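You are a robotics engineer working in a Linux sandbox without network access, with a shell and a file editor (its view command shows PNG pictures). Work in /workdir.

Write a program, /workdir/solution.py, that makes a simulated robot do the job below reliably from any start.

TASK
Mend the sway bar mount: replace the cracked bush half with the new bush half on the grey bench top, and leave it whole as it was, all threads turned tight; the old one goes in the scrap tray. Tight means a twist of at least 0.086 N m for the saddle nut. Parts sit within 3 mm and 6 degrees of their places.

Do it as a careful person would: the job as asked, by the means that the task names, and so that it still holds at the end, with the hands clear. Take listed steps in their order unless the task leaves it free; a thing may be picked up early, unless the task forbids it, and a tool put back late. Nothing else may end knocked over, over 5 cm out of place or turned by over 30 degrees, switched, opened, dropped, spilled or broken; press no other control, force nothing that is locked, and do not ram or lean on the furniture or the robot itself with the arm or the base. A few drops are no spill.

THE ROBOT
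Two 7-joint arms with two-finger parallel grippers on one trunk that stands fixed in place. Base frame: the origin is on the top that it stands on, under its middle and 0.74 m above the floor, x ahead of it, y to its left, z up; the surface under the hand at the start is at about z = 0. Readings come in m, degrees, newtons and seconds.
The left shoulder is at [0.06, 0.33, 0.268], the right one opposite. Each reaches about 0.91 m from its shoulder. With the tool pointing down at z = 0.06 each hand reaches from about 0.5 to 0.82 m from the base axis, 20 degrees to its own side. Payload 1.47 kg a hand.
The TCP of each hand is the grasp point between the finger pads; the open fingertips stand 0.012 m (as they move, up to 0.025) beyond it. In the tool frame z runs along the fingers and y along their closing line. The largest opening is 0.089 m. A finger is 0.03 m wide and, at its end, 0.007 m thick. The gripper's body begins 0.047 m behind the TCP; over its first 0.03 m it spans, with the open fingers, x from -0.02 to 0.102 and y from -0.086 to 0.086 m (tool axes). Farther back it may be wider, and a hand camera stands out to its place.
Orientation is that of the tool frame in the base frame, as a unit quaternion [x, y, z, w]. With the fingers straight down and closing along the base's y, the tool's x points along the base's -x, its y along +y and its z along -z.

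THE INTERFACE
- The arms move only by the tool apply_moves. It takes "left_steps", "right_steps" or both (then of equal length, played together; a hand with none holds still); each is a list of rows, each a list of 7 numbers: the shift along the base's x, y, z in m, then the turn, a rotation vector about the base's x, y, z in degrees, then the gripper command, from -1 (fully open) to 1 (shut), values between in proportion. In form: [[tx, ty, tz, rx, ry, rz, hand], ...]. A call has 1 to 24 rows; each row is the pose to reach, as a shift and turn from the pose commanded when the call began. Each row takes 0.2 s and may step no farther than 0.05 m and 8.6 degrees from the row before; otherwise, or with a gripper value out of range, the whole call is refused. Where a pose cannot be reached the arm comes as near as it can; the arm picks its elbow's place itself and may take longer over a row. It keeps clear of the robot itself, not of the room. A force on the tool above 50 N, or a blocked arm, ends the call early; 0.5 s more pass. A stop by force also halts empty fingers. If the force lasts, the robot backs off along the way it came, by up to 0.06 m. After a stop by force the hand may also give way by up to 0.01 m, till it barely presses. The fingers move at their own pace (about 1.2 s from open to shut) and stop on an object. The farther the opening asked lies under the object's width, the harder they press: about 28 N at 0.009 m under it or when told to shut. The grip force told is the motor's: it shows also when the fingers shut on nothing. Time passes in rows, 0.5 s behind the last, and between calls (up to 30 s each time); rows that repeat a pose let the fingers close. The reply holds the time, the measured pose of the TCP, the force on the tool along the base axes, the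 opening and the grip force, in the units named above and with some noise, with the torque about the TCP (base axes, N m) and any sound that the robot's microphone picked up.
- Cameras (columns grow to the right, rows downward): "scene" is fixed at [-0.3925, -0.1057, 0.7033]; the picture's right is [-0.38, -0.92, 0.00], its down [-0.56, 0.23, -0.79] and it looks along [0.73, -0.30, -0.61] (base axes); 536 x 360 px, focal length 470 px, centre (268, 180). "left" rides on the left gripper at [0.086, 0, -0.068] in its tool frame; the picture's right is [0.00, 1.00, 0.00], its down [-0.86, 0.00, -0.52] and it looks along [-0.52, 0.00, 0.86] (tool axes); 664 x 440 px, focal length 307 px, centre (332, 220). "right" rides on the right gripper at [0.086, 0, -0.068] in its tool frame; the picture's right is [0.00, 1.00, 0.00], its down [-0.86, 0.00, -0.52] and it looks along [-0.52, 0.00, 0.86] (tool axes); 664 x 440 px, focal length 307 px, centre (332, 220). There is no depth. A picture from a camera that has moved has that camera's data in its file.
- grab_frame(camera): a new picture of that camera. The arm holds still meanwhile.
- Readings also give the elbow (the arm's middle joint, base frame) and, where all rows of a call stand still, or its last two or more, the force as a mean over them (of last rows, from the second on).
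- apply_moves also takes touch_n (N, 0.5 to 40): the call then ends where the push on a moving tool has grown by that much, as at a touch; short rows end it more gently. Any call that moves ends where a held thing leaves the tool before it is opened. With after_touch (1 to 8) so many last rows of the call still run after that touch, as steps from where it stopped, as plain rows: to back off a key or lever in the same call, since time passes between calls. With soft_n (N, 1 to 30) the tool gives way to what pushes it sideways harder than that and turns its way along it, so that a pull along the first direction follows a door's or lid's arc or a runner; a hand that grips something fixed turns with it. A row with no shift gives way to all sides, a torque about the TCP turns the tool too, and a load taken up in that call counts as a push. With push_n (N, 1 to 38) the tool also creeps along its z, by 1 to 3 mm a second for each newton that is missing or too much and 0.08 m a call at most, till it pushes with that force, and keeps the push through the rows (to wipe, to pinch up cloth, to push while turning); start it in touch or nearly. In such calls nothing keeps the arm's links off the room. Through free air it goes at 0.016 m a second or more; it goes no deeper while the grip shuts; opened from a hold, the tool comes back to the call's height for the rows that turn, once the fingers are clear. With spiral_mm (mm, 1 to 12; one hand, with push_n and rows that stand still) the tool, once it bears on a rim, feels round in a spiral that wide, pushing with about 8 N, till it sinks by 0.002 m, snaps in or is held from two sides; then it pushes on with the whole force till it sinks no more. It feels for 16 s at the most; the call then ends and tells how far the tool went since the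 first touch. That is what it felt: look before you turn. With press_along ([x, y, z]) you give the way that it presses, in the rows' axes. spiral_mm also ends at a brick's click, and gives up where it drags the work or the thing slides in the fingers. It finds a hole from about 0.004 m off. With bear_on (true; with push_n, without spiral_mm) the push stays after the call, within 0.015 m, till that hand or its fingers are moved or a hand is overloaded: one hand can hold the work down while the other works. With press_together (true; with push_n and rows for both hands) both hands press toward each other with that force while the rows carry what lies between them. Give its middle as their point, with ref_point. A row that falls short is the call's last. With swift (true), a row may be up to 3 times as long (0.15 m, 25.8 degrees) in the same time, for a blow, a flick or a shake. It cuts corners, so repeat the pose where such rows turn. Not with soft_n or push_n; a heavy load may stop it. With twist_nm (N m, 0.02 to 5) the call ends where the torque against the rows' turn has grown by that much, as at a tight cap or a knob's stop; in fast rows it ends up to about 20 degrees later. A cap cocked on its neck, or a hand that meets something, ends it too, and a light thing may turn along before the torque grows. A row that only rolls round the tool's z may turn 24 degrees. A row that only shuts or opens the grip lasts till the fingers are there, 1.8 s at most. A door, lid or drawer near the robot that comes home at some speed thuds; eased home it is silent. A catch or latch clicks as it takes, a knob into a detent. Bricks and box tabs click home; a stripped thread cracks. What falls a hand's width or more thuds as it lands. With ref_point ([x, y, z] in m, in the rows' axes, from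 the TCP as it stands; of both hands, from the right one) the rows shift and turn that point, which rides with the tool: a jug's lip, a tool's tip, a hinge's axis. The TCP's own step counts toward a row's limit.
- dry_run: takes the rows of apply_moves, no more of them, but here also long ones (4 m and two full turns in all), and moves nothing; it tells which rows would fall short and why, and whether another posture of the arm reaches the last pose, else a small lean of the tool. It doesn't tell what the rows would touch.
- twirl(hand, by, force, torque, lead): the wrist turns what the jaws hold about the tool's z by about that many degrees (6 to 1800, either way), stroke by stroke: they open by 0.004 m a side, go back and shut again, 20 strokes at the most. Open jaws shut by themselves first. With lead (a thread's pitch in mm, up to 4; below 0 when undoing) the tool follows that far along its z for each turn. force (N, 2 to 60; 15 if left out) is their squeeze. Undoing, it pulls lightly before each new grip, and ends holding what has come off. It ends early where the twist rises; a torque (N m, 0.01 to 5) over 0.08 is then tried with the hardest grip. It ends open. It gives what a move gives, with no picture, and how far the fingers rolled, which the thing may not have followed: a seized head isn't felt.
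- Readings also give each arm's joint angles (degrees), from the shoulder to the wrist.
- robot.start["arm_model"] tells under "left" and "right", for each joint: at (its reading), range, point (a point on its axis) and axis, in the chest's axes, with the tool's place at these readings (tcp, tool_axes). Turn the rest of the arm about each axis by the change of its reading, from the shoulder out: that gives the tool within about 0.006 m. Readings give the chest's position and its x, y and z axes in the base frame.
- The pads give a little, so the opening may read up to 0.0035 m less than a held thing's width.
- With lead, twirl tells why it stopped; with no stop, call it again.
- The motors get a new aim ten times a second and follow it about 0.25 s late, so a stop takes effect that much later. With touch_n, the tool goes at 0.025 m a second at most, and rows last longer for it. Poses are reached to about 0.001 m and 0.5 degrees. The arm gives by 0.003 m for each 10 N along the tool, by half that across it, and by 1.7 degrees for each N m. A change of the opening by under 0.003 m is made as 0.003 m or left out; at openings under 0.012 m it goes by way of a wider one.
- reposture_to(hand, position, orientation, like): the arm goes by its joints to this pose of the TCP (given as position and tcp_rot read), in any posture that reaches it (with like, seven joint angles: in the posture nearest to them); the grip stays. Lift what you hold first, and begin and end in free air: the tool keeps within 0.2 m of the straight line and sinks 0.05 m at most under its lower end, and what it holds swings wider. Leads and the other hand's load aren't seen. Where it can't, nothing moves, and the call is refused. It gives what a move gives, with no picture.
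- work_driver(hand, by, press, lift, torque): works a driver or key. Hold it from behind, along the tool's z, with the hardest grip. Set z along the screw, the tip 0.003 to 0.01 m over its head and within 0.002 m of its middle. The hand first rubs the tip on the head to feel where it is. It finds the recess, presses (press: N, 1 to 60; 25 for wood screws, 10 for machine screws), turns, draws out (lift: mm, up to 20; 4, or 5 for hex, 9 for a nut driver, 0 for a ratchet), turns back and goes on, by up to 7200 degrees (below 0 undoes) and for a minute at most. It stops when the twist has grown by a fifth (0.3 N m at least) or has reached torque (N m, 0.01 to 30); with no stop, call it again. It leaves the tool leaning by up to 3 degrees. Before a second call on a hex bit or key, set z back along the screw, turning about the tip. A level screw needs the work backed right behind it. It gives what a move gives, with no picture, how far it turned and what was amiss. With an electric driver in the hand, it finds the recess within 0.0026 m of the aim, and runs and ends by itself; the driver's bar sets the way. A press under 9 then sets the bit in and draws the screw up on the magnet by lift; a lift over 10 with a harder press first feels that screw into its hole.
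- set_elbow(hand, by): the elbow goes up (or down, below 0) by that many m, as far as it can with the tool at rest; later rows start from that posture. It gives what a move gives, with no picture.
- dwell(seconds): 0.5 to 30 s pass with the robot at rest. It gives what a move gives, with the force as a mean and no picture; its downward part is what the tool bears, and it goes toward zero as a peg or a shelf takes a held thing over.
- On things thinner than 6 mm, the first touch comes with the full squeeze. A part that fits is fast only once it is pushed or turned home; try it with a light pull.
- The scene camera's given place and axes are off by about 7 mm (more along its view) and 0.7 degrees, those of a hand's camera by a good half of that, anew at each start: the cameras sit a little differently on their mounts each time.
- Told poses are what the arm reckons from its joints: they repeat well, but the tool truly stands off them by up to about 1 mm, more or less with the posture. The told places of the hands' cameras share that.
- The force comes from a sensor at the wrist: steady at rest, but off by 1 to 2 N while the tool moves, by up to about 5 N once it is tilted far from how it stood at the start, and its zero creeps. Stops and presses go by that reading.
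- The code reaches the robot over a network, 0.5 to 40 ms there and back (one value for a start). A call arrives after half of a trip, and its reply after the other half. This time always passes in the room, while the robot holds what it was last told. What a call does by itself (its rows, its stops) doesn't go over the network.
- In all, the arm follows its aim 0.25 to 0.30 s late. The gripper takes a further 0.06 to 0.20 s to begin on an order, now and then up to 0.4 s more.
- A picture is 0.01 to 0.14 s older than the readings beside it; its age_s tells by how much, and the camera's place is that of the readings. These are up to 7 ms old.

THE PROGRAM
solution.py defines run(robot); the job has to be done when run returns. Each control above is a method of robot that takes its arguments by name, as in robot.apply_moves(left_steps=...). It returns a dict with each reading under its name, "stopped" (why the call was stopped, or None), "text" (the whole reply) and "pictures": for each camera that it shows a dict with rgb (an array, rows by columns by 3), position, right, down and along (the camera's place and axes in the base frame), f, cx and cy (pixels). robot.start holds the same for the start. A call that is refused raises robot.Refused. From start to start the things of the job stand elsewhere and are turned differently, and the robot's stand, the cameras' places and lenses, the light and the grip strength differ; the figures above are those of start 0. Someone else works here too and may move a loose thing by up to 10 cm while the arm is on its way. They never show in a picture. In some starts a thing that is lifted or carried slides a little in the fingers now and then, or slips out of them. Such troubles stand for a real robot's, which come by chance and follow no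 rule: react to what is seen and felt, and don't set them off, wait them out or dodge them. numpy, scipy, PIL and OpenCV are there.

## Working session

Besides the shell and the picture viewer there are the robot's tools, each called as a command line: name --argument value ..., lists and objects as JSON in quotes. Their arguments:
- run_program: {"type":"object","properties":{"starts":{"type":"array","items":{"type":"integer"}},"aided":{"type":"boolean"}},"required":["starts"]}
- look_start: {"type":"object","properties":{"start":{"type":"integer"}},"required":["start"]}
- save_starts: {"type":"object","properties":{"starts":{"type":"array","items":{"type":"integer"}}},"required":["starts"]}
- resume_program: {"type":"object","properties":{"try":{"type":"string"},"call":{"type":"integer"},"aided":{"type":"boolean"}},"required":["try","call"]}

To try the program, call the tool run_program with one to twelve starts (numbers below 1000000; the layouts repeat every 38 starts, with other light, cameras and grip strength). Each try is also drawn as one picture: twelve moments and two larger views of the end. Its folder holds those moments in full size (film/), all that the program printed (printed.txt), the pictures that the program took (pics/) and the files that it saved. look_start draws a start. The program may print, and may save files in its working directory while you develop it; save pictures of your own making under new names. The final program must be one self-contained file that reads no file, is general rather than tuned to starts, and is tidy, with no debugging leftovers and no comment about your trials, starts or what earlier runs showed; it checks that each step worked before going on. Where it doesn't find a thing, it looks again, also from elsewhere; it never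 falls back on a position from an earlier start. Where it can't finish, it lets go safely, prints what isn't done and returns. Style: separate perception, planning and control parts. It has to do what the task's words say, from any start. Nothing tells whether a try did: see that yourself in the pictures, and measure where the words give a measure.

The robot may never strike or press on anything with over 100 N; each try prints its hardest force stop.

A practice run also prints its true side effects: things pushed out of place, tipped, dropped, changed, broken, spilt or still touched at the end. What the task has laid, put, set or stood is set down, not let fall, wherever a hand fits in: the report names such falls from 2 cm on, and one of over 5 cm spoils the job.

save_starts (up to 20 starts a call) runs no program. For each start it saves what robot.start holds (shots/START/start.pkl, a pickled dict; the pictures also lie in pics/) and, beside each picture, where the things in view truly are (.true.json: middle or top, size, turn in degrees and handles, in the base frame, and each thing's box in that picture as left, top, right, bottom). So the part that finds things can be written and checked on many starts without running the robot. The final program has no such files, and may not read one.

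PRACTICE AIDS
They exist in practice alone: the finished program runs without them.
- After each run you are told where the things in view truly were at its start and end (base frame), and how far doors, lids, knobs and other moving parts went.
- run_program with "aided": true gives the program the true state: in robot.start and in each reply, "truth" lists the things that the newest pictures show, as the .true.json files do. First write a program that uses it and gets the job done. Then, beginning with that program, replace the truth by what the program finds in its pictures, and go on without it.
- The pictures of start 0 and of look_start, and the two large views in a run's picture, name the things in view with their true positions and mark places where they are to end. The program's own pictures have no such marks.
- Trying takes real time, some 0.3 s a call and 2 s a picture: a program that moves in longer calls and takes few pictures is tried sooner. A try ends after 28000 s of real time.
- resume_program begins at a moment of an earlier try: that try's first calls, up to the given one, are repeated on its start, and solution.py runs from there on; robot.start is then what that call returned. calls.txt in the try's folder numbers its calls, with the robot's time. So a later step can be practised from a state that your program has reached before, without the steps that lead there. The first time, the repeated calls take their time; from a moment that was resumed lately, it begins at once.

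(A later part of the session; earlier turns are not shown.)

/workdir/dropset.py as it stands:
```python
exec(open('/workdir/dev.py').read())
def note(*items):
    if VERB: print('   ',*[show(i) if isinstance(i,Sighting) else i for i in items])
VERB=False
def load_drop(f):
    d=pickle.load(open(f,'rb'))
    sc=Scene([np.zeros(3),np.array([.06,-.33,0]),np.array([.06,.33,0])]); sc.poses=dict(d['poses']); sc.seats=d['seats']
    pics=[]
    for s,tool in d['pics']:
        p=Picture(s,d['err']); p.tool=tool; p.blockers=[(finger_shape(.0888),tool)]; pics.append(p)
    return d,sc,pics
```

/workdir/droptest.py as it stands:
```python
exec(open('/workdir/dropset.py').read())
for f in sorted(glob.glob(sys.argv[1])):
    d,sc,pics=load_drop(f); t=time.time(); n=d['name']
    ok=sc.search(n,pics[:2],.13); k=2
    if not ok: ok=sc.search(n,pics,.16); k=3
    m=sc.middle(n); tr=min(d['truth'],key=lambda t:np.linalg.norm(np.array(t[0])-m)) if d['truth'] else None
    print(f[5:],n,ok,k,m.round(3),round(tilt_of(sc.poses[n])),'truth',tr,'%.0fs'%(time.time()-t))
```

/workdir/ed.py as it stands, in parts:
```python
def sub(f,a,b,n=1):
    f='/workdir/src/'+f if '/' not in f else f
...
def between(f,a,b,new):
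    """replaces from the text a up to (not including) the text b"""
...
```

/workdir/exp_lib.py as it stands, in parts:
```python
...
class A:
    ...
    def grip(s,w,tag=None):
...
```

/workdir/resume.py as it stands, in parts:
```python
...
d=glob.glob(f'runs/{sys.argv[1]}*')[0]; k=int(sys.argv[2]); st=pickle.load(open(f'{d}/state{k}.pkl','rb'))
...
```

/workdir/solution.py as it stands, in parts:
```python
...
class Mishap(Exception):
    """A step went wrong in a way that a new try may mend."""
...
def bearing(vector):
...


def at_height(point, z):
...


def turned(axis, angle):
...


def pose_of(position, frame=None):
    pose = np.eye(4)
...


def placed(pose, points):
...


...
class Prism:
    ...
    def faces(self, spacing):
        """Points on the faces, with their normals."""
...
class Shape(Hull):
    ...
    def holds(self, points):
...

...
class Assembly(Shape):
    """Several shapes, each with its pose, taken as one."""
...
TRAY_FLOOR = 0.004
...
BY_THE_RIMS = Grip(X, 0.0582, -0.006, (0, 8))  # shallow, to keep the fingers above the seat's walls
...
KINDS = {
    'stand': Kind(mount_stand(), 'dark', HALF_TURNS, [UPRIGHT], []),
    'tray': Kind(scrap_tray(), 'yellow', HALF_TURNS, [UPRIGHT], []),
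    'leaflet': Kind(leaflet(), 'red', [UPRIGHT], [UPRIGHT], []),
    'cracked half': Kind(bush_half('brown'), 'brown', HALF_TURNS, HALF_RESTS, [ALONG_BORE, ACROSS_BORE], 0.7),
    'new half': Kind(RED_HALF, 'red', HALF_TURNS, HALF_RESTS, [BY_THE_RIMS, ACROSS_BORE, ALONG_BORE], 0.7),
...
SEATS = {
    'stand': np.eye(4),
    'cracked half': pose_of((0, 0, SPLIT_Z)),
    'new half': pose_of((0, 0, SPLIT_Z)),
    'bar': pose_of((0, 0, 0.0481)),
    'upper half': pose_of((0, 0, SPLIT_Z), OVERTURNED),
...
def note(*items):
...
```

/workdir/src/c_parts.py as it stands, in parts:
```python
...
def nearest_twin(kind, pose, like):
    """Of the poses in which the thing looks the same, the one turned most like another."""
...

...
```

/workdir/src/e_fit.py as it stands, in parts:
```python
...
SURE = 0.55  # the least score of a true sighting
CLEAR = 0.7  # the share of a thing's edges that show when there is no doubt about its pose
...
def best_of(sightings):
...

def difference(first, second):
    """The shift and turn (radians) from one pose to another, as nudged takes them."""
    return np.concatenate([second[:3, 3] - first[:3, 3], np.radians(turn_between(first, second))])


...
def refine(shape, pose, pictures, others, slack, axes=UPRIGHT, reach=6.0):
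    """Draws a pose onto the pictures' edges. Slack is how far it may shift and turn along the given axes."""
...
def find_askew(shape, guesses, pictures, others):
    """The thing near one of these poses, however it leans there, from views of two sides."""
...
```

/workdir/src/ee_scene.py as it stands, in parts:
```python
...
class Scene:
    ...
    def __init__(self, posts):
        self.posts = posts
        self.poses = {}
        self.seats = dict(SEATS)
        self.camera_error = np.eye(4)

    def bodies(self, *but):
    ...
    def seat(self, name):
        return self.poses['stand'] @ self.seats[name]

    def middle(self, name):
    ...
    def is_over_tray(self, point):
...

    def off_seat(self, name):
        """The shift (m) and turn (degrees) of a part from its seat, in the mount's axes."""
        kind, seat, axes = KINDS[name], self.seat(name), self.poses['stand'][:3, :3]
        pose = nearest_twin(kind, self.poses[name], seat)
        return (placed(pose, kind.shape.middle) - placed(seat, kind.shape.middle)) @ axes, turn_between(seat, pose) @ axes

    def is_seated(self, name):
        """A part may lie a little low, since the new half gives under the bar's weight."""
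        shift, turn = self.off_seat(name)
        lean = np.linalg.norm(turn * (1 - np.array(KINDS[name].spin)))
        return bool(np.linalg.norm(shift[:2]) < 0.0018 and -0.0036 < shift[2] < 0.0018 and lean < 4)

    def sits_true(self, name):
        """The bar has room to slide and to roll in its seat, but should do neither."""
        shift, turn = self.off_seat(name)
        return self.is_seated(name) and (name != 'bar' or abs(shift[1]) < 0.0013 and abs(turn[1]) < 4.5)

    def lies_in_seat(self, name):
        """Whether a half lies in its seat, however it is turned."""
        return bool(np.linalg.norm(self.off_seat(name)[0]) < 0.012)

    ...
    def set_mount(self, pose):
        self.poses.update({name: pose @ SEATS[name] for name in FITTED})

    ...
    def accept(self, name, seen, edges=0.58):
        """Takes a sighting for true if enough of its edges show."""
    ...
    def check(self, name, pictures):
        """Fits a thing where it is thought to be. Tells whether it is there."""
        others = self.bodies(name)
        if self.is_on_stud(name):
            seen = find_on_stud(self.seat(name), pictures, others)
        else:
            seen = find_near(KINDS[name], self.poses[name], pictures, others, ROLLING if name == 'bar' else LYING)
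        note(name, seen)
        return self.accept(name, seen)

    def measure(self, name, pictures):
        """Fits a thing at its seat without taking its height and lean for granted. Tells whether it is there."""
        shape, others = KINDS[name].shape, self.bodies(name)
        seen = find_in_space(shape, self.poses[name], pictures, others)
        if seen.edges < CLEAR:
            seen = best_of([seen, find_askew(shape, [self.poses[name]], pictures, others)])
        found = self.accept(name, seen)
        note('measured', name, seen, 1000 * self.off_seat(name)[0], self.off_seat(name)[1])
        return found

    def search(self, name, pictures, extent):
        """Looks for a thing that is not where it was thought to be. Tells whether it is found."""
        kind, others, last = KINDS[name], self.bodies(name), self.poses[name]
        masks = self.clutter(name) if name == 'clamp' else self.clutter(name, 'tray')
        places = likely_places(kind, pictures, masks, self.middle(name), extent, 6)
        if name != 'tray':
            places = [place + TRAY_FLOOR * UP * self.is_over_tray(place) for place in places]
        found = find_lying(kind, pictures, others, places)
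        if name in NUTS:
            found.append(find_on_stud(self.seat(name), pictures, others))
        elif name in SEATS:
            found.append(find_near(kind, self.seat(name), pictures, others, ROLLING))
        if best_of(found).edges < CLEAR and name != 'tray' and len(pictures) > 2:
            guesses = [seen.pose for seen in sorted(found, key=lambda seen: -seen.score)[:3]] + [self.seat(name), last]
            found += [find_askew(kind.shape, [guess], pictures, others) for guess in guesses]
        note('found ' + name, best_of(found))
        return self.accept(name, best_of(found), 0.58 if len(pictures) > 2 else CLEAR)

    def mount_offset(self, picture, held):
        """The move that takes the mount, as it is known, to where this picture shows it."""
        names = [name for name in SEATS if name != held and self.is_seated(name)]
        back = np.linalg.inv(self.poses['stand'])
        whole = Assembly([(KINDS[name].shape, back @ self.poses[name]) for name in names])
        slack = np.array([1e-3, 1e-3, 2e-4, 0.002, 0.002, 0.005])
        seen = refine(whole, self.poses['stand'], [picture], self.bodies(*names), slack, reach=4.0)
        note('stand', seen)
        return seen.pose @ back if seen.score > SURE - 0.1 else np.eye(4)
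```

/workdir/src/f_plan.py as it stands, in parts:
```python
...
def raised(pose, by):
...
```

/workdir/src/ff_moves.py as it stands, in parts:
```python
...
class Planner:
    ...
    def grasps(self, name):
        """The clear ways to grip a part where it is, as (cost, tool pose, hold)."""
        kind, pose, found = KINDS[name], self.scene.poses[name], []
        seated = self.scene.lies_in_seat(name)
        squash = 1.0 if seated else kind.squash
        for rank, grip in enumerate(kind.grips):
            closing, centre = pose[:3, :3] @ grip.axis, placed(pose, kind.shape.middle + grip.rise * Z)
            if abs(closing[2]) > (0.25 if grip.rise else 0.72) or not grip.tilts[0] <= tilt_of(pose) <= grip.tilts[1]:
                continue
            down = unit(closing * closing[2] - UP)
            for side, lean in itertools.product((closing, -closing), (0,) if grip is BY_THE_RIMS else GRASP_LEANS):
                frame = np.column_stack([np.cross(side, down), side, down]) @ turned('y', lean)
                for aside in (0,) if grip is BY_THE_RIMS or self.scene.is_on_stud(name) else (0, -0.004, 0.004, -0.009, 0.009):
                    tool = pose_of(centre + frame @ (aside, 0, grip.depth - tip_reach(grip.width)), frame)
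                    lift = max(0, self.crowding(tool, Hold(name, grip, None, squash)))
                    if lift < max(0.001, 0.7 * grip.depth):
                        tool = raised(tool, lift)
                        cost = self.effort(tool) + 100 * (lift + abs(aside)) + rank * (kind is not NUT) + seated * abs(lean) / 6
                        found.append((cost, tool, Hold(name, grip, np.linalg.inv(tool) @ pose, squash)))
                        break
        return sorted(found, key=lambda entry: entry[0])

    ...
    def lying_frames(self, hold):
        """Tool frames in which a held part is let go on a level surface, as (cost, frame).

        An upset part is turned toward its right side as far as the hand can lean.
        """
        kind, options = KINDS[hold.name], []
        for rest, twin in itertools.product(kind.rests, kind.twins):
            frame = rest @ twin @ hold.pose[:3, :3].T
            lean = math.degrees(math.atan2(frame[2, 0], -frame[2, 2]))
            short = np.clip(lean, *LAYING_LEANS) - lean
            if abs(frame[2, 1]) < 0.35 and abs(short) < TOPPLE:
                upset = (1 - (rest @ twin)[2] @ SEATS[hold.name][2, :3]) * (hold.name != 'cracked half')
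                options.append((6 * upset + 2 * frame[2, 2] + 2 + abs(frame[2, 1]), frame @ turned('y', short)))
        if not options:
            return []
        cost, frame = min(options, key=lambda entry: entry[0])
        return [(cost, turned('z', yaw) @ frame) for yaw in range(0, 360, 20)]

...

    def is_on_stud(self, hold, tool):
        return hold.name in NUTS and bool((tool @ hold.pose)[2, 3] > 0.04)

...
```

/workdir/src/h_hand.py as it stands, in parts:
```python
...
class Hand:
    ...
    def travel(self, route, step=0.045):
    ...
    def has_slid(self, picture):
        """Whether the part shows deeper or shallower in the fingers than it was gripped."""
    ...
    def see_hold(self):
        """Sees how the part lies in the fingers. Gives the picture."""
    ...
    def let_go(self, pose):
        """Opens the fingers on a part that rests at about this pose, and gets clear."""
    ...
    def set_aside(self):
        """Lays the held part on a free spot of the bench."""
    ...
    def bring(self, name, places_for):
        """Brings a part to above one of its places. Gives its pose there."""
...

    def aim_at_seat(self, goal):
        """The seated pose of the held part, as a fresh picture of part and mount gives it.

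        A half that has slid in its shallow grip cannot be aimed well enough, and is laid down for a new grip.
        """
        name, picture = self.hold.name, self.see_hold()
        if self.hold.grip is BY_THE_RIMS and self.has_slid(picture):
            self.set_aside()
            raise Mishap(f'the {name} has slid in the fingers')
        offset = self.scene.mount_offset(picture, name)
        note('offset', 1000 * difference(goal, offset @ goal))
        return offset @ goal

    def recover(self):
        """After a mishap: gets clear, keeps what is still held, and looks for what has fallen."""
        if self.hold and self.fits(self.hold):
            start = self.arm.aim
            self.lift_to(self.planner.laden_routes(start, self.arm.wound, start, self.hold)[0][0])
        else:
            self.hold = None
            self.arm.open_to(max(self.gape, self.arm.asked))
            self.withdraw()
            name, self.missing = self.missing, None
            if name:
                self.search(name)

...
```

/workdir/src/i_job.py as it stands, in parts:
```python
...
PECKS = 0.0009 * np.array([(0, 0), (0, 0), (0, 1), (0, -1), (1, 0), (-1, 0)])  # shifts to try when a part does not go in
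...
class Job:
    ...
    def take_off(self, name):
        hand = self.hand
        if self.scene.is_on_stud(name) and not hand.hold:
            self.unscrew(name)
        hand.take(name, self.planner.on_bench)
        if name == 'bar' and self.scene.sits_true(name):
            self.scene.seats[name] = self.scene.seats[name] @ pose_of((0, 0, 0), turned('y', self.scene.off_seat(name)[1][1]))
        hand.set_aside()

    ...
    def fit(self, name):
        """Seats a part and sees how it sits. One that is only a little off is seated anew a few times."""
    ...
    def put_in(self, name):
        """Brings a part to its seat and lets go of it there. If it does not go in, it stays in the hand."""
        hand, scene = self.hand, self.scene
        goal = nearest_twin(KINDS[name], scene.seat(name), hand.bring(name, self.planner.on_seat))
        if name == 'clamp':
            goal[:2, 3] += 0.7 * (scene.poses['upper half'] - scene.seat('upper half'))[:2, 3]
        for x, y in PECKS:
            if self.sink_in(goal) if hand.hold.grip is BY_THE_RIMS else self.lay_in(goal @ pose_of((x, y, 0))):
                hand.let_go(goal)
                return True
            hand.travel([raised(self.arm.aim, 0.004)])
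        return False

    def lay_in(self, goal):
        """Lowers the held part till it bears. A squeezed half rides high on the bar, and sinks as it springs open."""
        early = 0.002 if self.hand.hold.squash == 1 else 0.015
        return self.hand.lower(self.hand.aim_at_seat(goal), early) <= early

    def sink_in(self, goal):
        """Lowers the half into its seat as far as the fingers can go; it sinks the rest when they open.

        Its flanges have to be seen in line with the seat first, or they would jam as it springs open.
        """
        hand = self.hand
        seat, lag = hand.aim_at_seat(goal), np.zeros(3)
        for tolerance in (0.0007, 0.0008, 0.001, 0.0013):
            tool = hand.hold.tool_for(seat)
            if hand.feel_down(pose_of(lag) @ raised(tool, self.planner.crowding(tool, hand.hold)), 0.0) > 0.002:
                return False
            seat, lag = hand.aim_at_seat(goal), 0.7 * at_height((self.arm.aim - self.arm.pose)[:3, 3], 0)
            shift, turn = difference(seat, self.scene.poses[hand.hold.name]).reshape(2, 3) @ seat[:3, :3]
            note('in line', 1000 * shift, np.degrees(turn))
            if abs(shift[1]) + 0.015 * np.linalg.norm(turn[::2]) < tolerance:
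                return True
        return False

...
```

```bash
cd /workdir && for d in runs/03[3579]* runs/041*; do [ -f $d/log.txt ] && grep -v "^pic\|^no:" $d/log.txt | grep -B3 -A2 "left the fingers" | cut -c1-170 | sed "s|^|$(basename $d | sed 's/start//') |"; done 2>/dev/null | grep -v " --$" | head -90
```

```text
033_0 offset [-0.1744, -0.0185, 0.0306, 0.438, 0.2848, -0.1391]
033_0 !! lost stopped in row 20 (right hand): the held thing left the tool; the commanded pose is now the measured one []
033_0 held new half [ 0.2148 -0.2538  0.0527] y-45.2 t2.0 e0.66 c0.95 n169 s0.76 0.0549 0.0 [2.0, -0.0, 12.3, 2.9, 28.0, 8.0]
033_0 MISHAP the new half left the fingers
033_0 new half [ 0.2138 -0.2568  0.0527] y-45.2 t1.9 e0.67 c0.97 n147 s0.77
033_0 grip new half 0.044 28.5 [-1.3, -0.4, 0.9] -10.632 [0.1223, 0.0737, 0.5771]
037_20 bar [ 0.17   -0.0308  0.048 ] y-90.3 t3.4 e0.78 c1.00 n178 s0.85
037_20 grip bar 0.0608 27.4 [0.1, 0.1, 0.8] 20.0758 [-0.4, 0.1, 0.6]
037_20 !! lost stopped in row 15 (right hand): the held thing left the tool; the commanded pose is now the measured one []
037_20 MISHAP it left the fingers
037_20 bar [0.3034 0.088  0.0329] y-114.0 t1.8 e0.37 c0.86 n192 s0.53
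037_20 found bar [0.3034 0.0828 0.0225] y66.2 t0.0 e0.79 c1.00 n398 s0.86
039_13 bar [ 0.4828 -0.5993  0.0227] y-60.9 t0.0 e0.78 c0.99 n188 s0.85
039_13 grip bar 0.0607 28.5 [0.3, -0.3, 2.1] 31.6048 [0.2, 0.3, 1.3]
039_13 !! lost stopped in row 19 (right hand): the held thing left the tool; the commanded pose is now the measured one []
039_13 MISHAP it left the fingers
039_13 bar [ 0.2615 -0.4602  0.0415] y-78.9 t4.9 e0.14 c0.61 n206 s0.30
039_13 found bar [ 0.261  -0.4554  0.0226] y88.9 t0.0 e0.79 c0.99 n403 s0.86
039_13 bar [ 0.261  -0.4552  0.0226] y-91.0 t0.3 e0.78 c1.00 n189 s0.86
039_13 grip bar 0.0607 28.1 [-0.3, -0.2, 2.8] 1.0302 [0.1, -0.6, 1.0]
039_13 !! lost stopped in row 13 (right hand): the held thing left the tool; the commanded pose is now the measured one []
039_13 MISHAP it left the fingers
039_13 bar [ 0.2443 -0.2865  0.0928] y-45.8 t1.8 e0.21 c0.11 n203 s0.17
039_13 found bar [ 0.2893 -0.3934  0.0228] y77.9 t0.0 e0.84 c1.00 n185 s0.89
039_20 upper half [ 0.17   -0.0302  0.0486] y89.9 t179.9 e0.83 c1.00 n146 s0.88
039_20 grip upper half 0.058 27.6 [0.0, -0.3, 0.7] -70.0081 [0.3081, -0.0475, 0.0249]
039_20 !! lost stopped in row 16 (right hand): the held thing left the tool; the commanded pose is now the measured one []
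039_20 MISHAP it left the fingers
039_20 upper half [0.181  0.1285 0.0217] y169.2 t179.8 e0.17 c0.47 n178 s0.27
039_20 found upper half [ 1.958e-01  1.247e-01 -1.000e-04] y-15.0 t180.0 e0.80 c0.99 n372 s0.86
039_35 first nut [ 0.2494  0.0606 -0.    ] y119.6 t0.0 e0.76 c0.76 n125 s0.76
039_35 grip first nut 0.0168 28.1 [0.4, -1.0, 0.1] 25.4356 [0.4561, -0.5362, -0.3244]
039_35 !! lost stopped in row 8 (right hand): the held thing left the tool; the commanded pose is now the measured one []
039_35 MISHAP it left the fingers
039_35 first nut [0.2831 0.1378 0.0188] y108.1 t0.2 e0.19 c0.19 n134 s0.19
039_35 found first nut [ 0.276   0.1116 -0.    ] y-5.3 t0.0 e0.69 c0.69 n264 s0.69
039_36 stand [ 0.212  -0.2542 -0.    ] y-45.0 t0.1 e0.77 c0.91 n262 s0.82
039_36 offset [-0.2, 0.5, -0.0, -0.4, 0.1, 0.9]
039_36 !! lost stopped in row 16 (right hand): the held thing left the tool; the commanded pose is now the measured one []
039_36 MISHAP it left the fingers
039_36 bar [ 0.2211 -0.2567  0.0638] y-44.9 t1.4 e0.35 c0.69 n198 s0.46
039_36 found bar [ 0.2133 -0.2538  0.0479] y-45.0 t20.1 e0.70 c0.93 n424 s0.78
041_1 bar [ 0.2126 -0.2543  0.0479] y-45.7 t11.0 e0.79 c1.00 n190 s0.86
041_1 grip bar 0.0607 27.5 [-1.1, -1.1, 3.4] -72.1913 [-0.1, 0.0, 0.8]
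041_1 !! lost stopped in row 8 (right hand): the held thing left the tool; the commanded pose is now the measured one []
041_1 MISHAP the bar left the fingers
041_1 found bar [ 0.1861 -0.2871  0.0229] y142.7 t0.0 e0.31 c0.92 n339 s0.51
041_1 found bar [ 0.1859 -0.2888  0.0458] y-33.9 t30.1 e0.83 c1.00 n792 s0.88
041_2 bar [ 0.2392 -0.4147  0.0226] y-87.6 t0.3 e0.86 c1.00 n191 s0.91
041_2 grip bar 0.0609 27.8 [-0.7, -0.1, 3.4] -62.2996 [0.5, -0.8, 1.6]
041_2 !! lost stopped in row 14 (right hand): the held thing left the tool; the commanded pose is now the measured one []
041_2 MISHAP the bar left the fingers
041_2 found bar [ 0.4391 -0.5291  0.0227] y153.0 t0.0 e0.85 c0.99 n470 s0.90
041_2 bar [ 0.4386 -0.5292  0.0227] y-27.2 t0.5 e0.84 c0.99 n196 s0.89
```

```bash
cd /workdir && for d in runs/03[3579]* runs/041*; do [ -f $d/log.txt ] && grep "^held bar\|^grip bar" $d/log.txt | sed -E 's/held bar \[[^]]*\] y[^ ]* /held /' | cut -c1-120 | sed "s|^|$(basename $d | sed 's/start//') |"; done 2>/dev/null | head -120
```

```text
033_0 grip bar 0.0608 27.7 [0.0, 0.1, 1.4] -5.762 [0.1452, 0.2731, 0.5235]
033_0 held t0.5 e0.80 c1.00 n183 s0.86 0.0608 27.7 [-0.2, -0.3, 0.1, -7.1, 2.0, -9.9]
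033_0 grip bar 0.0613 27.7 [-0.4, -0.5, 3.1] -10.903 [0.5, 0.7, 1.3]
033_0 held t0.3 e0.81 c1.00 n173 s0.87 0.0613 27.8 [-0.7, -0.3, -0.2, -5.8, -1.9, -8.1]
033_0 grip bar 0.0608 27.7 [-0.8, -0.6, 3.2] -11.1494 [0.9, -0.5, 1.1]
033_0 held t0.6 e0.80 c0.99 n165 s0.86 0.0608 28.0 [0.1, -0.3, -0.1, -5.7, -1.8, -10.8]
035_0 grip bar 0.0613 28.1 [-0.1, 0.0, 0.8] -11.1236 [-0.5, 0.2, 0.6]
035_0 held t0.9 e0.82 c1.00 n184 s0.88 0.0608 [-0.7, -0.2, 0.2, -10.9, -2.3, -8.3]
035_0 grip bar 0.0608 27.8 [-0.1, 0.1, 2.7] -5.7834 [0.4, -0.6, 0.9]
035_0 held t2.4 e0.74 c1.00 n166 s0.83 0.0608 [-0.1, -0.3, 0.2, 2.7, 0.2, -9.4]
035_0 grip bar 0.0613 28.0 [-0.9, -0.3, 4.5] -11.9914 [0.7, 0.2, 1.2]
035_0 held t2.2 e0.79 c0.98 n209 s0.85 0.0608 [0.2, 0.0, 0.1, 1.3, -1.9, -2.2]
035_10 grip bar 0.0612 27.9 [-0.5, -1.1, 1.5] -21.4071 [0.3266, 0.1036, 0.2281]
035_10 held t0.4 e0.79 c0.94 n199 s0.84 0.0612 [0.7, -0.3, 0.1, -4.8, 0.0, -10.0]
035_10 grip bar 0.0612 27.6 [-0.4, -0.3, 1.6] -14.0172 [0.8, -0.4, 1.2]
035_10 held t3.7 e0.79 c0.87 n191 s0.81 0.0612 [0.2, -0.2, -0.1, 0.8, 2.0, -4.7]
035_12 grip bar 0.0607 27.6 [0.1, 0.6, 1.3] 15.3122 [-0.1, 0.7, 0.6]
035_12 held t0.6 e0.77 c1.00 n180 s0.84 0.0607 [-0.2, 0.0, 0.2, 6.6, -3.5, 5.7]
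035_15 grip bar 0.0608 27.8 [2.1, -0.1, 1.6] -5.2502 [-0.3164, 0.1803, 0.4961]
035_3 grip bar 0.0608 28.0 [-0.5, -1.4, 0.9] -10.627 [-0.1445, 0.1946, 0.5696]
035_3 held t0.5 e0.87 c1.00 n177 s0.91 0.0608 [-0.0, 0.1, 0.3, 4.9, -2.1, 4.3]
035_3 held t0.6 e0.87 c1.00 n177 s0.92 0.0608 [-0.1, 0.1, 0.2, 3.2, -1.6, 3.8]
035_3 grip bar 0.0608 27.7 [-0.9, -0.8, 2.7] -40.7359 [-0.3, 0.8, 0.8]
035_3 held t2.8 e0.84 c0.99 n177 s0.89 0.0608 [-0.5, -0.2, 0.1, -3.7, 0.7, -5.5]
037_12 grip bar 0.0607 28.2 [0.1, 0.2, 1.4] 15.149 [0.0, -0.0, 0.7]
037_12 held t0.4 e0.78 c1.00 n180 s0.85 0.0607 [-0.9, 0.1, 0.2, 7.7, -1.2, 9.4]
037_15 grip bar 0.0608 27.8 [1.6, 0.7, 1.1] -10.8488 [-0.1535, -0.1923, 0.0157]
037_15 held t0.8 e0.77 c1.00 n182 s0.85 0.0608 [-0.2, -0.3, 0.2, -7.7, -3.7, -6.5]
037_15 grip bar 0.0608 27.6 [0.3, 0.1, 1.4] 36.3882 [0.5, -0.9, 0.7]
037_15 held t3.8 e0.85 c0.97 n178 s0.89 0.0608 [-0.1, -0.2, 0.0, -4.0, -2.2, -3.2]
037_15 grip bar 0.0608 28.0 [-1.0, -0.0, 2.5] -11.1364 [0.1, 0.4, 1.0]
037_15 held t3.1 e0.81 c0.98 n164 s0.87 0.0608 [-0.5, -0.1, -0.0, 2.6, -2.6, 2.4]
037_15 grip bar 0.0608 27.6 [-0.3, -0.3, 1.9] -11.6412 [-0.4, 0.0, 1.3]
037_15 held t3.5 e0.83 c0.97 n165 s0.88 0.0608 [-0.2, -0.1, -0.1, 2.5, -1.8, 1.5]
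037_20 grip bar 0.0608 27.4 [0.1, 0.1, 0.8] 20.0758 [-0.4, 0.1, 0.6]
037_20 grip bar 0.0608 28.1 [-0.9, 0.6, 2.2] 6.6498 [0.3, -0.1, 0.9]
037_20 held t0.1 e0.74 c1.00 n177 s0.83 0.0608 [0.3, -0.1, -0.0, 1.4, 0.9, 0.6]
037_29 grip bar 0.0612 27.6 [-0.3, -0.2, 1.6] -10.8967 [-0.2055, -0.001, -0.0074]
037_29 held t0.6 e0.80 c1.00 n185 s0.86 0.0612 [-0.2, -0.4, 0.2, -10.1, -5.0, -9.5]
037_29 grip bar 0.0607 27.9 [-0.4, -0.1, 1.8] 3.9563 [0.6, -0.5, 0.8]
037_29 held t3.0 e0.85 c0.99 n164 s0.90 0.0607 [0.0, -0.2, 0.1, 1.5, 3.0, 2.9]
039_12 grip bar 0.0607 27.8 [1.0, -0.7, 1.6] 15.3178 [-0.2438, -0.2602, 0.5675]
039_12 held t0.4 e0.73 c1.00 n182 s0.82 0.0607 [-0.1, -0.1, 0.2, 6.7, -3.4, 4.2]
039_13 grip bar 0.0607 27.7 [0.3, -0.5, 1.0] -10.9006 [0.3, -0.1, 0.8]
039_13 held t0.8 e0.83 c1.00 n175 s0.88 0.0607 [-0.6, -0.2, 0.1, -10.8, -1.9, -4.2]
039_13 grip bar 0.0607 28.5 [0.3, -0.3, 2.1] 31.6048 [0.2, 0.3, 1.3]
039_13 grip bar 0.0607 28.1 [-0.3, -0.2, 2.8] 1.0302 [0.1, -0.6, 1.0]
039_13 grip bar 0.0607 27.8 [0.5, -0.1, 3.0] -26.5455 [0.6, 0.2, 0.8]
039_13 held t3.4 e0.81 c0.99 n177 s0.87 0.0607 [0.3, 0.0, 0.1, -3.4, 0.1, 2.8]
039_27 grip bar 0.0608 27.2 [0.3, 0.7, 0.8] 12.4699 [0.1712, 0.4075, 0.5051]
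039_27 held t0.2 e0.77 c0.98 n169 s0.84 0.0608 [-0.1, -0.1, 0.2, -1.2, -2.6, -0.1]
039_27 grip bar 0.0608 28.1 [-0.8, -0.4, 2.0] -10.8458 [0.3, 0.1, 1.0]
039_27 held t3.3 e0.84 c1.00 n169 s0.90 0.0608 [0.2, -0.2, 0.1, 3.0, 1.1, 2.8]
039_35 grip bar 0.0607 28.4 [0.0, 0.5, 1.0] 12.5172 [0.4, 0.9, 0.9]
039_35 held t0.2 e0.81 c0.98 n179 s0.87 0.0607 [-0.4, -0.1, 0.3, -1.6, 0.1, 0.9]
039_35 grip bar 0.0607 27.8 [-0.7, -0.6, 2.8] 3.2182 [0.5, -0.0, 1.4]
039_35 held t3.0 e0.86 c1.00 n179 s0.91 0.0607 [-0.4, 0.1, 0.0, 8.9, -0.9, 5.3]
039_35 grip bar 0.0607 27.7 [0.2, -0.4, 2.3] 12.5029 [0.5, 0.2, 1.6]
039_35 held t2.8 e0.80 c0.98 n176 s0.86 0.0607 [0.1, 0.0, -0.0, 5.9, -3.4, 5.8]
039_36 grip bar 0.0608 27.4 [-0.6, -0.6, 1.4] -10.7483 [0.0, 0.0, 0.8]
039_36 held t0.8 e0.82 c1.00 n183 s0.88 0.0608 [-0.4, -0.4, 0.2, -9.4, 0.9, -7.0]
039_36 grip bar 0.0608 27.7 [-0.6, -0.6, 2.2] 35.5503 [0.6, -0.3, 0.9]
039_36 held t3.2 e0.85 c1.00 n176 s0.90 0.0608 [0.2, -0.1, 0.2, 1.2, -0.8, 2.0]
039_36 grip bar 0.0608 28.1 [-0.3, -0.1, 2.3] -9.645 [-0.4, 0.2, 0.8]
039_36 held t3.5 e0.73 c1.00 n188 s0.82 0.0608 [-0.3, -0.1, 0.2, -9.8, 3.1, -1.0]
041_1 grip bar 0.0607 27.9 [-0.8, -2.6, 2.8] -70.8162 [-0.0091, -0.3936, 0.245]
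041_1 grip bar 0.0607 27.5 [-1.1, -1.1, 3.4] -72.1913 [-0.1, 0.0, 0.8]
041_1 grip bar 0.0607 27.4 [0.6, -2.6, 3.4] -36.9625 [0.9, -1.5, 1.3]
041_1 held t8.1 e0.76 c0.97 n188 s0.83 0.0607 [2.5, -0.1, 0.2, -6.5, 3.7, 3.4]
041_1 grip bar 0.0607 27.6 [0.2, -0.4, 3.4] -42.9858 [-1.4, 1.5, 1.0]
041_1 held t0.5 e0.82 c1.00 n190 s0.88 0.0607 [0.6, -0.5, 0.2, -8.7, 1.5, -1.1]
041_1 grip bar 0.0607 28.3 [-1.0, -1.2, 4.5] -72.2597 [-0.5, 0.6, 1.4]
041_1 held t0.5 e0.81 c1.00 n163 s0.87 0.0607 [-0.0, -0.5, -0.0, -2.8, -2.6, 1.3]
041_1 grip bar 0.0612 28.0 [-0.9, -1.1, 4.7] -72.0799 [-0.0, -0.0, 1.4]
041_1 held t0.6 e0.82 c1.00 n172 s0.88 0.0612 [0.6, -0.7, 0.0, -8.6, -0.1, -6.4]
041_2 grip bar 0.0609 27.6 [-0.6, -1.0, 2.4] -71.0982 [0.4, -0.2, 0.8]
041_2 grip bar 0.0609 27.8 [-0.7, -0.1, 3.4] -62.2996 [0.5, -0.8, 1.6]
041_2 grip bar 0.0609 28.0 [0.4, 0.5, 3.1] 0.541 [0.6, -0.2, 1.7]
041_2 held t0.4 e0.82 c0.99 n175 s0.88 0.0609 [-0.1, -0.1, -0.1, -9.2, -2.0, 6.7]
041_2 grip bar 0.0609 27.7 [0.0, 1.0, 3.4] 22.1153 [0.7, -0.0, 1.7]
041_2 held t2.7 e0.83 c0.97 n177 s0.87 0.0609 [-0.4, -0.1, -0.1, -3.6, -1.4, 5.8]
041_2 grip bar 0.0609 27.9 [-1.8, -0.4, 4.9] -71.5746 [0.7, 0.1, 1.5]
041_2 held t2.6 e0.83 c0.92 n176 s0.86 0.0609 [0.5, -0.1, 0.1, -4.9, 3.3, 5.7]
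041_2 grip bar 0.0609 27.4 [-1.9, 0.1, 5.8] -71.8759 [1.1, 0.3, 1.7]
041_2 held t2.6 e0.83 c0.92 n176 s0.86 0.0609 [0.6, -0.1, -0.1, -5.7, 3.9, 5.2]
041_4 grip bar 0.0608 27.8 [0.4, 0.1, 2.0] -10.881 [-0.7, -0.1, 0.1]
041_4 grip bar 0.0608 28.1 [0.5, 0.2, 3.0] 5.6293 [-0.3, -0.4, 0.8]
041_4 held t0.5 e0.83 c1.00 n170 s0.88 0.0608 [0.5, -0.4, 0.1, -4.0, 2.9, -1.7]
041_4 grip bar 0.0608 27.5 [-0.2, 1.0, 2.7] -3.9799 [-0.2, -0.0, 1.1]
041_4 held t3.2 e0.85 c0.98 n167 s0.90 0.0608 [-0.0, -0.3, 0.1, -6.8, 0.2, -1.2]
041_5 grip bar 0.0607 27.5 [-0.2, -0.3, 1.7] -11.0301 [-0.8, 0.6, -0.0]
041_5 grip bar 0.0607 28.0 [0.1, -0.8, 2.0] 70.1722 [0.9, 0.4, 1.0]
041_5 held t0.6 e0.87 c0.97 n173 s0.90 0.0607 [0.3, 0.2, 0.1, 5.4, 0.8, 10.3]
041_5 grip bar 0.0607 28.0 [-0.1, -0.7, 1.8] -46.7028 [0.1, -0.1, 1.0]
041_5 held t3.4 e0.83 c0.97 n175 s0.88 0.0607 [-0.2, 0.1, 0.1, 3.9, -0.3, 7.7]
041_5 grip bar 0.0607 27.8 [-0.5, -0.7, 2.2] -11.5827 [0.5, 0.3, 1.4]
041_5 held t3.1 e0.83 c0.93 n173 s0.86 0.0607 [-0.2, 0.1, -0.2, 2.9, 3.7, 6.4]
041_5 grip bar 0.0607 27.5 [-1.1, -1.2, 3.0] -11.588 [0.5, -0.2, 1.2]
041_5 held t3.4 e0.84 c0.92 n171 s0.87 0.0607 [-0.0, 0.1, -0.0, 2.3, 3.4, 6.6]
```

```bash
cd /workdir && for d in runs/03[3579]* runs/041*; do [ -f $d/log.txt ] && grep "^held" $d/log.txt | python3 -c "
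import sys,re
for l in sys.stdin:
    v=eval(l[l.rindex('['):]); 
    if abs(v[0])>2 or abs(v[2])>1.2 or abs(v[4])>60: print('$(basename $d)', l[:14], l[l.index(' e0'):].strip())
"; done 2>/dev/null | head -60
```

```text
033_start0 held new half  e0.66 c0.95 n169 s0.76 0.0549 0.0 [2.0, -0.0, 12.3, 2.9, 28.0, 8.0]
033_start0 held new half  e0.83 c0.95 n147 s0.87 0.044 27.8 [-1.7, -0.3, 3.1, -17.1, 5.1, -5.8]
033_start0 held upper hal e0.59 c0.97 n128 s0.72 0.0451 22.7 [-7.4, -0.1, 8.4, -2.5, 85.3, 5.6]
037_start20 held new half  e0.79 c0.89 n106 s0.83 0.0316 [0.3, 0.1, -1.5, 10.0, 13.9, 3.2]
037_start20 held new half  e0.87 c0.95 n125 s0.90 0.0412 [0.9, -0.1, 1.4, 5.1, 9.7, 0.9]
039_start12 held new half  e0.81 c0.97 n136 s0.86 0.042 [0.9, -0.2, 3.1, 0.6, 37.1, -0.8]
039_start13 held first nut e0.75 c0.75 n71 s0.75 0.0168 [-3.7, -0.1, 0.0, -0.6, -1.6, -1.6]
039_start13 held cracked h e0.82 c0.99 n140 s0.88 0.0439 [0.2, -0.0, 5.1, -3.4, -29.8, 3.3]
039_start35 held upper hal e0.86 c1.00 n141 s0.91 0.0581 [-0.5, -0.1, 3.9, -2.6, 6.8, -4.4]
039_start36 held clamp [ 0 e0.84 c1.00 n279 s0.90 0.0692 [0.2, -0.2, 1.6, 0.8, 20.4, -1.0]
039_start36 held upper hal e0.83 c1.00 n82 s0.89 0.0316 [2.1, -0.1, -2.1, -3.2, 8.6, -5.6]
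039_start36 held upper hal e0.78 c0.57 n127 s0.71 0.0416 [2.8, -0.1, -1.8, -2.1, 17.6, -3.7]
041_start1 held bar [ 0.4 e0.76 c0.97 n188 s0.83 0.0607 [2.5, -0.1, 0.2, -6.5, 3.7, 3.4]
041_start1 held new half  e0.81 c1.00 n136 s0.87 0.044 [1.5, -0.3, -1.9, -12.1, 2.9, -0.6]
041_start4 held upper hal e0.67 c1.00 n129 s0.78 0.0416 [1.1, 1.5, 2.4, 17.2, 3.9, 28.3]
```

```bash
cd /workdir && cp -r src /tmp/src_041 && python3 - <<'P'
from ed import *
# --- scene: realign, tray test, clash test
between('ee_scene.py','    def mount_offset(self',None,'''    def realign(self, pictures, but):
        """Moves the mount, as it is known, to where these pictures show it: the arm's error is not alike everywhere."""
        stand = self.poses['stand']
        back, level = np.linalg.inv(stand), pose_of(at_height(stand[:3, 3], 0), turned('z', bearing(stand[:, 0])))
        names = [name for name in SEATS if name != but and self.is_seated(name)]
        whole = Assembly([(KINDS[name].shape, back @ self.poses[name]) for name in names])
        slack = np.array([1e-3, 1e-3, 2e-4, 0.002, 0.002, 0.005])
        seen = refine(whole, level, pictures, self.bodies(*names), slack, reach=4.0)
        note('stand', seen, 1000 * difference(stand, seen.pose))
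        if seen.score > SURE - 0.1:
            self.poses.update({name: seen.pose @ back @ self.poses[name] for name in SEATS if self.is_in_mount(name)})
''')
sub('ee_scene.py','''        self.seats = dict(SEATS)
''','')
sub('ee_scene.py',"self.seats[name]","SEATS[name]")
sub('ee_scene.py','''    def off_seat(self, name):''','''    def lies_in_tray(self, name):
        """Whether a thing lies on the tray's floor, with no part of it over the rim."""
        corners = placed(np.linalg.inv(self.poses['tray']) @ self.poses[name], KINDS[name].shape.corners)
        return bool((np.abs(corners[:, :2]) < (0.073, 0.058)).all() and corners[:, 2].min() < TRAY_FLOOR + 0.003)

    def off_seat(self, name):''')
sub('ee_scene.py','''        return bool(np.linalg.norm(shift[:2]) < 0.0018 and -0.0036 < shift[2] < 0.0018 and lean < 4)''',
'''        return bool(np.linalg.norm(shift[:2]) < 0.0018 and -0.0036 < shift[2] < 0.002 and lean < 4)''')
sub('ee_scene.py',"abs(turn[1]) < 4.5","abs(turn[1]) < 5.9")
between('ee_scene.py','    def lies_in_seat(self','    def is_on_stud','''    def is_in_mount(self, name):
        """Whether a part is at its place in the mount, however it is turned."""
        return name in SEATS and bool(np.linalg.norm(self.off_seat(name)[0]) < 0.012)

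''')
sub('ff_moves.py','lies_in_seat','is_in_mount')
sub('ee_scene.py','''        others = self.bodies(name)
        if self.is_on_stud(name):''','''        if self.is_in_mount(name):
            self.realign(pictures, name)
        others = self.bodies(name)
        if self.is_on_stud(name):''')
sub('ee_scene.py','''        shape, others = KINDS[name].shape, self.bodies(name)
        seen = find_in_space''','''        self.realign(pictures, name)
        shape, others = KINDS[name].shape, self.bodies(name)
        seen = find_in_space''')
sub('ee_scene.py','''        if best_of(found).edges < CLEAR and name != 'tray' and len(pictures) > 2:
            guesses = [seen.pose for seen in sorted(found, key=lambda seen: -seen.score)[:3]] + [self.seat(name), last]
            found += [find_askew(kind.shape, [guess], pictures, others) for guess in guesses]
        note('found ' + name, best_of(found))
        return self.accept(name, best_of(found), 0.58 if len(pictures) > 2 else CLEAR)
''','''        best = best_possible(kind.shape, found, others)
        if best.edges < CLEAR and name != 'tray' and len(pictures) > 2:
            guesses = [seen.pose for seen in sorted(found, key=lambda seen: -seen.score)[:3]] + [self.seat(name), last]
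            found += [find_askew(kind.shape, [guess], pictures, others) for guess in guesses]
            best = best_possible(kind.shape, found, others)
        note('found ' + name, best)
        return self.accept(name, best, 0.58 if len(pictures) > 2 else CLEAR)
''')
sub('e_fit.py','''def difference(first, second):''','''def best_possible(shape, sightings, others):
    """The best of the sightings that put the thing neither inside another nor in the bench."""
    def is_possible(seen):
        points = placed(seen.pose, shape.faces[:, 0] - 0.002 * shape.faces[:, 1])
        inside = [other.holds(placed(np.linalg.inv(pose), points)) for other, pose in others]
        return np.any(inside + [points[:, 2] < -0.001], axis=0).mean() < 0.04
    return best_of(filter(is_possible, sightings))


def difference(first, second):''')
# --- hand
between('h_hand.py','    def aim_at_seat(self','    def recover','''    def sight_in(self):
        """Sees the held part and the mount in one picture.

        A half that has slid in its shallow grip cannot be aimed well enough, and is laid down for a new grip.
        """
        name, picture = self.hold.name, self.see_hold()
        if self.hold.grip is BY_THE_RIMS and self.has_slid(picture):
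            self.set_aside()
            raise Mishap(f'the {name} has slid in the fingers')
        self.scene.realign([picture], name)
        self.scene.poses[name] = picture.tool @ self.hold.pose

''')
P
grep -n "aim_at_seat\|\.seats\|is_over_tray" src/*.py *.py | grep -v solution.py
```

```text
src/ee_scene.py:23:    def is_over_tray(self, point):
src/ee_scene.py:131:            places = [place + TRAY_FLOOR * UP * self.is_over_tray(place) for place in places]
src/i_job.py:98:            self.scene.seats[name] = self.scene.seats[name] @ pose_of((0, 0, 0), turned('y', self.scene.off_seat(name)[1][1]))
src/i_job.py:113:        if not self.scene.is_over_tray(self.scene.middle('cracked half')):
src/i_job.py:151:        return self.hand.lower(self.hand.aim_at_seat(goal), early) <= early
src/i_job.py:159:        seat, lag = hand.aim_at_seat(goal), np.zeros(3)
src/i_job.py:164:            seat, lag = hand.aim_at_seat(goal), 0.7 * at_height((self.arm.aim - self.arm.pose)[:3, 3], 0)
src/i_job.py:236:        seat = hand.aim_at_seat(hand.bring(name, self.planner.on_seat))
src/i_job.py:298:        if not scene.is_over_tray(scene.middle('cracked half')):
devdrop.py:34:    _pk.dump(dict(name=name,pics=pics,poses=self.scene.poses,seats=self.scene.seats,err=self.scene.camera_error,truth=tr),open(f'drop{len(_DROPS)}.pkl','wb'))
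devnote.py:7:        pickle.dump(dict(poses=job.scene.poses,seats=job.scene.seats,err=job.scene.camera_error,posture=job.arm.posture,mounts=job.arm.camera_mounts,aim=job.arm.aim,asked=job.arm.asked,clock=job.arm.reply['clock']),open(f'state{index}.pkl','wb'))
dropset.py:7:    sc=Scene([np.zeros(3),np.array([.06,-.33,0]),np.array([.06,.33,0])]); sc.poses=dict(d['poses']); sc.seats=d['seats']
resume.py:10:    job.scene.poses,job.scene.seats,job.scene.camera_error=st['poses'],st['seats'],st['err']
```

```bash
cd /workdir && python3 - <<'P'
from ed import *
between('h_hand.py','    def sight_in(self','    def recover','''    def aim_at_seat(self, fit):
        """Where the held part has to go to take a pose in the mount, as a fresh picture of both gives it.

        A half that has slid in its shallow grip cannot be aimed well enough, and is laid down for a new grip.
        """
        name, picture = self.hold.name, self.see_hold()
        if self.hold.grip is BY_THE_RIMS and self.has_slid(picture):
            self.set_aside()
            raise Mishap(f'the {name} has slid in the fingers')
        self.scene.realign([picture], name)
        self.scene.poses[name] = picture.tool @ self.hold.pose
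        return self.scene.poses['stand'] @ fit

''')
sub('h_hand.py','''    def aim_at_seat(self, fit):''','''    def bring_to_seat(self, name):
        """Brings a part to above its seat. Gives its seated pose in the mount's frame."""
        goal = self.bring(name, self.planner.on_seat)
        return nearest_twin(KINDS[name], SEATS[name], np.linalg.inv(self.scene.poses['stand']) @ goal)

    def aim_at_seat(self, fit):''')
between('i_job.py','''        if name == 'bar' and self.scene.sits_true(name):''','        hand.set_aside()','')
sub('i_job.py',"""        if not self.scene.is_over_tray(self.scene.middle('cracked half')):""","""        if not self.scene.lies_in_tray('cracked half'):""")
sub('i_job.py',"""        if not scene.is_over_tray(scene.middle('cracked half')):""","""        if not scene.lies_in_tray('cracked half'):""")
between('i_job.py','''        goal = nearest_twin(KINDS[name], scene.seat(name), hand.bring''','    def lay_in','''        fit = hand.bring_to_seat(name)
        if name == 'clamp':
            fit[:2, 3] += 0.7 * scene.off_seat('upper half')[0][:2]
        for x, y in PECKS:
            if self.sink_in(fit) if hand.hold.grip is BY_THE_RIMS else self.lay_in(pose_of((x, y, 0)) @ fit):
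                hand.let_go(scene.poses['stand'] @ fit)
                return True
            hand.travel([raised(self.arm.aim, 0.004)])
        return False

''')
sub('i_job.py','def lay_in(self, goal):','def lay_in(self, fit):')
sub('i_job.py','self.hand.aim_at_seat(goal), early)','self.hand.aim_at_seat(fit), early)')
sub('i_job.py','def sink_in(self, goal):','def sink_in(self, fit):')
sub('i_job.py','hand.aim_at_seat(goal)','hand.aim_at_seat(fit)',0)
sub('i_job.py','hand.aim_at_seat(hand.bring(name, self.planner.on_seat))','hand.aim_at_seat(hand.bring_to_seat(name))')
sub('ff_moves.py','''                upset = (1 - (rest @ twin)[2] @ SEATS[hold.name][2, :3]) * (hold.name != 'cracked half')
                options.append((6 * upset + 2 * frame[2, 2] + 2 + abs(frame[2, 1]), frame @ turned('y', short)))''',
'''                upright = (rest @ twin)[2] @ SEATS[hold.name][2, :3]
                upset = 1 - (abs(upright) if hold.name == 'cracked half' else upright)
                cost = 6 * upset + 2 * (1 + frame[2, 2]) + abs(frame[2, 1]) + abs(short) / 20
                options.append((cost, frame @ turned('y', short)))''')
sub('/workdir/devdrop.py',"seats=self.scene.seats,","")
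sub('/workdir/devnote.py',"seats=job.scene.seats,","")
sub('/workdir/dropset.py',"; sc.seats=d['seats']","")
sub('/workdir/resume.py',"job.scene.poses,job.scene.seats,job.scene.camera_error=st['poses'],st['seats'],st['err']","job.scene.poses,job.scene.camera_error=st['poses'],st['err']")
P
./build.sh devnote.py; python3 droptest.py 'runs/04*/drop*.pkl' 2>&1 | cut -c1-200
```

```text
2142 lines
040_start1/drop1.pkl first nut True 2 [ 0.239 -0.347  0.006] 0 truth ([0.238, -0.348, 0.007], -112.0, 0) 3s
040_start1/drop2.pkl second nut True 2 [ 0.308 -0.335  0.006] 180 truth ([0.308, -0.336, 0.007], -98.0, 180) 4s
040_start2/drop1.pkl second nut True 3 [ 0.201 -0.422  0.007] 101 truth ([0.201, -0.422, 0.009], 17.0, 100) 18s
040_start4/drop1.pkl first nut True 2 [ 0.165 -0.208  0.067] 0 truth ([0.165, -0.208, 0.068], -51.0, 0) 2s
040_start4/drop2.pkl second nut True 3 [ 0.364 -0.245  0.007] 100 truth ([0.364, -0.245, 0.009], -116.0, 100) 17s
040_start5/drop1.pkl clamp True 3 [ 0.249 -0.358  0.025] 157 truth ([0.249, -0.358, 0.026], -112.0, 156) 25s
040_start5/drop2.pkl clamp True 3 [ 0.344 -0.4    0.016] 90 truth ([0.344, -0.4, 0.016], -88.0, 90) 2s
041_start1/drop1.pkl second nut True 2 [ 0.417 -0.38   0.006] 180 truth None 2s
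041_start1/drop2.pkl clamp True 2 [ 0.369 -0.441  0.017] 0 truth ([0.369, -0.441, 0.017], -120.0, 0) 1s
041_start1/drop3.pkl bar True 2 [ 0.213 -0.254  0.048] 10 truth None 1s
041_start1/drop4.pkl cracked half True 2 [ 0.183 -0.356  0.014] 180 truth None 1s
041_start2/drop1.pkl second nut True 2 [ 0.271 -0.46   0.006] 180 truth ([0.27, -0.46, 0.007], -83.0, 180) 2s
041_start2/drop2.pkl bar True 2 [ 0.238 -0.415  0.023] 0 truth ([0.238, -0.414, 0.023], 93.0, 180) 1s
041_start2/drop3.pkl clamp True 2 [ 0.343 -0.306  0.016] 90 truth ([0.341, -0.306, 0.016], -113.0, 90) 1s
041_start4/drop1.pkl upper half True 3 [ 0.224 -0.395  0.028] 146 truth ([0.225, -0.396, 0.03], -140.0, 146) 16s
041_start4/drop2.pkl bar False 3 [ 0.377 -0.545  0.034] 0 truth ([0.346, -0.5, 0.023], -85.0, 60) 18s
041_start5/drop1.pkl bar True 2 [ 0.331 -0.321  0.023] 0 truth ([0.331, -0.321, 0.023], 12.0, 180) 1s
041_start5/drop2.pkl cracked half True 3 [ 0.477 -0.515  0.028] 29 truth ([0.477, -0.515, 0.029], -45.0, 29) 11s
041_start5/drop3.pkl new half True 2 [ 0.213 -0.46   0.014] 0 truth ([0.213, -0.46, 0.014], -130.0, 0) 1s
041_start5/drop4.pkl upper half True 2 [ 0.26  -0.486  0.014] 180 truth ([0.26, -0.486, 0.014], -157.0, 180) 1s
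041_start5/drop5.pkl clamp True 2 [ 0.202 -0.421  0.017] 0 truth ([0.203, -0.421, 0.017], -141.0, 0) 1s
```

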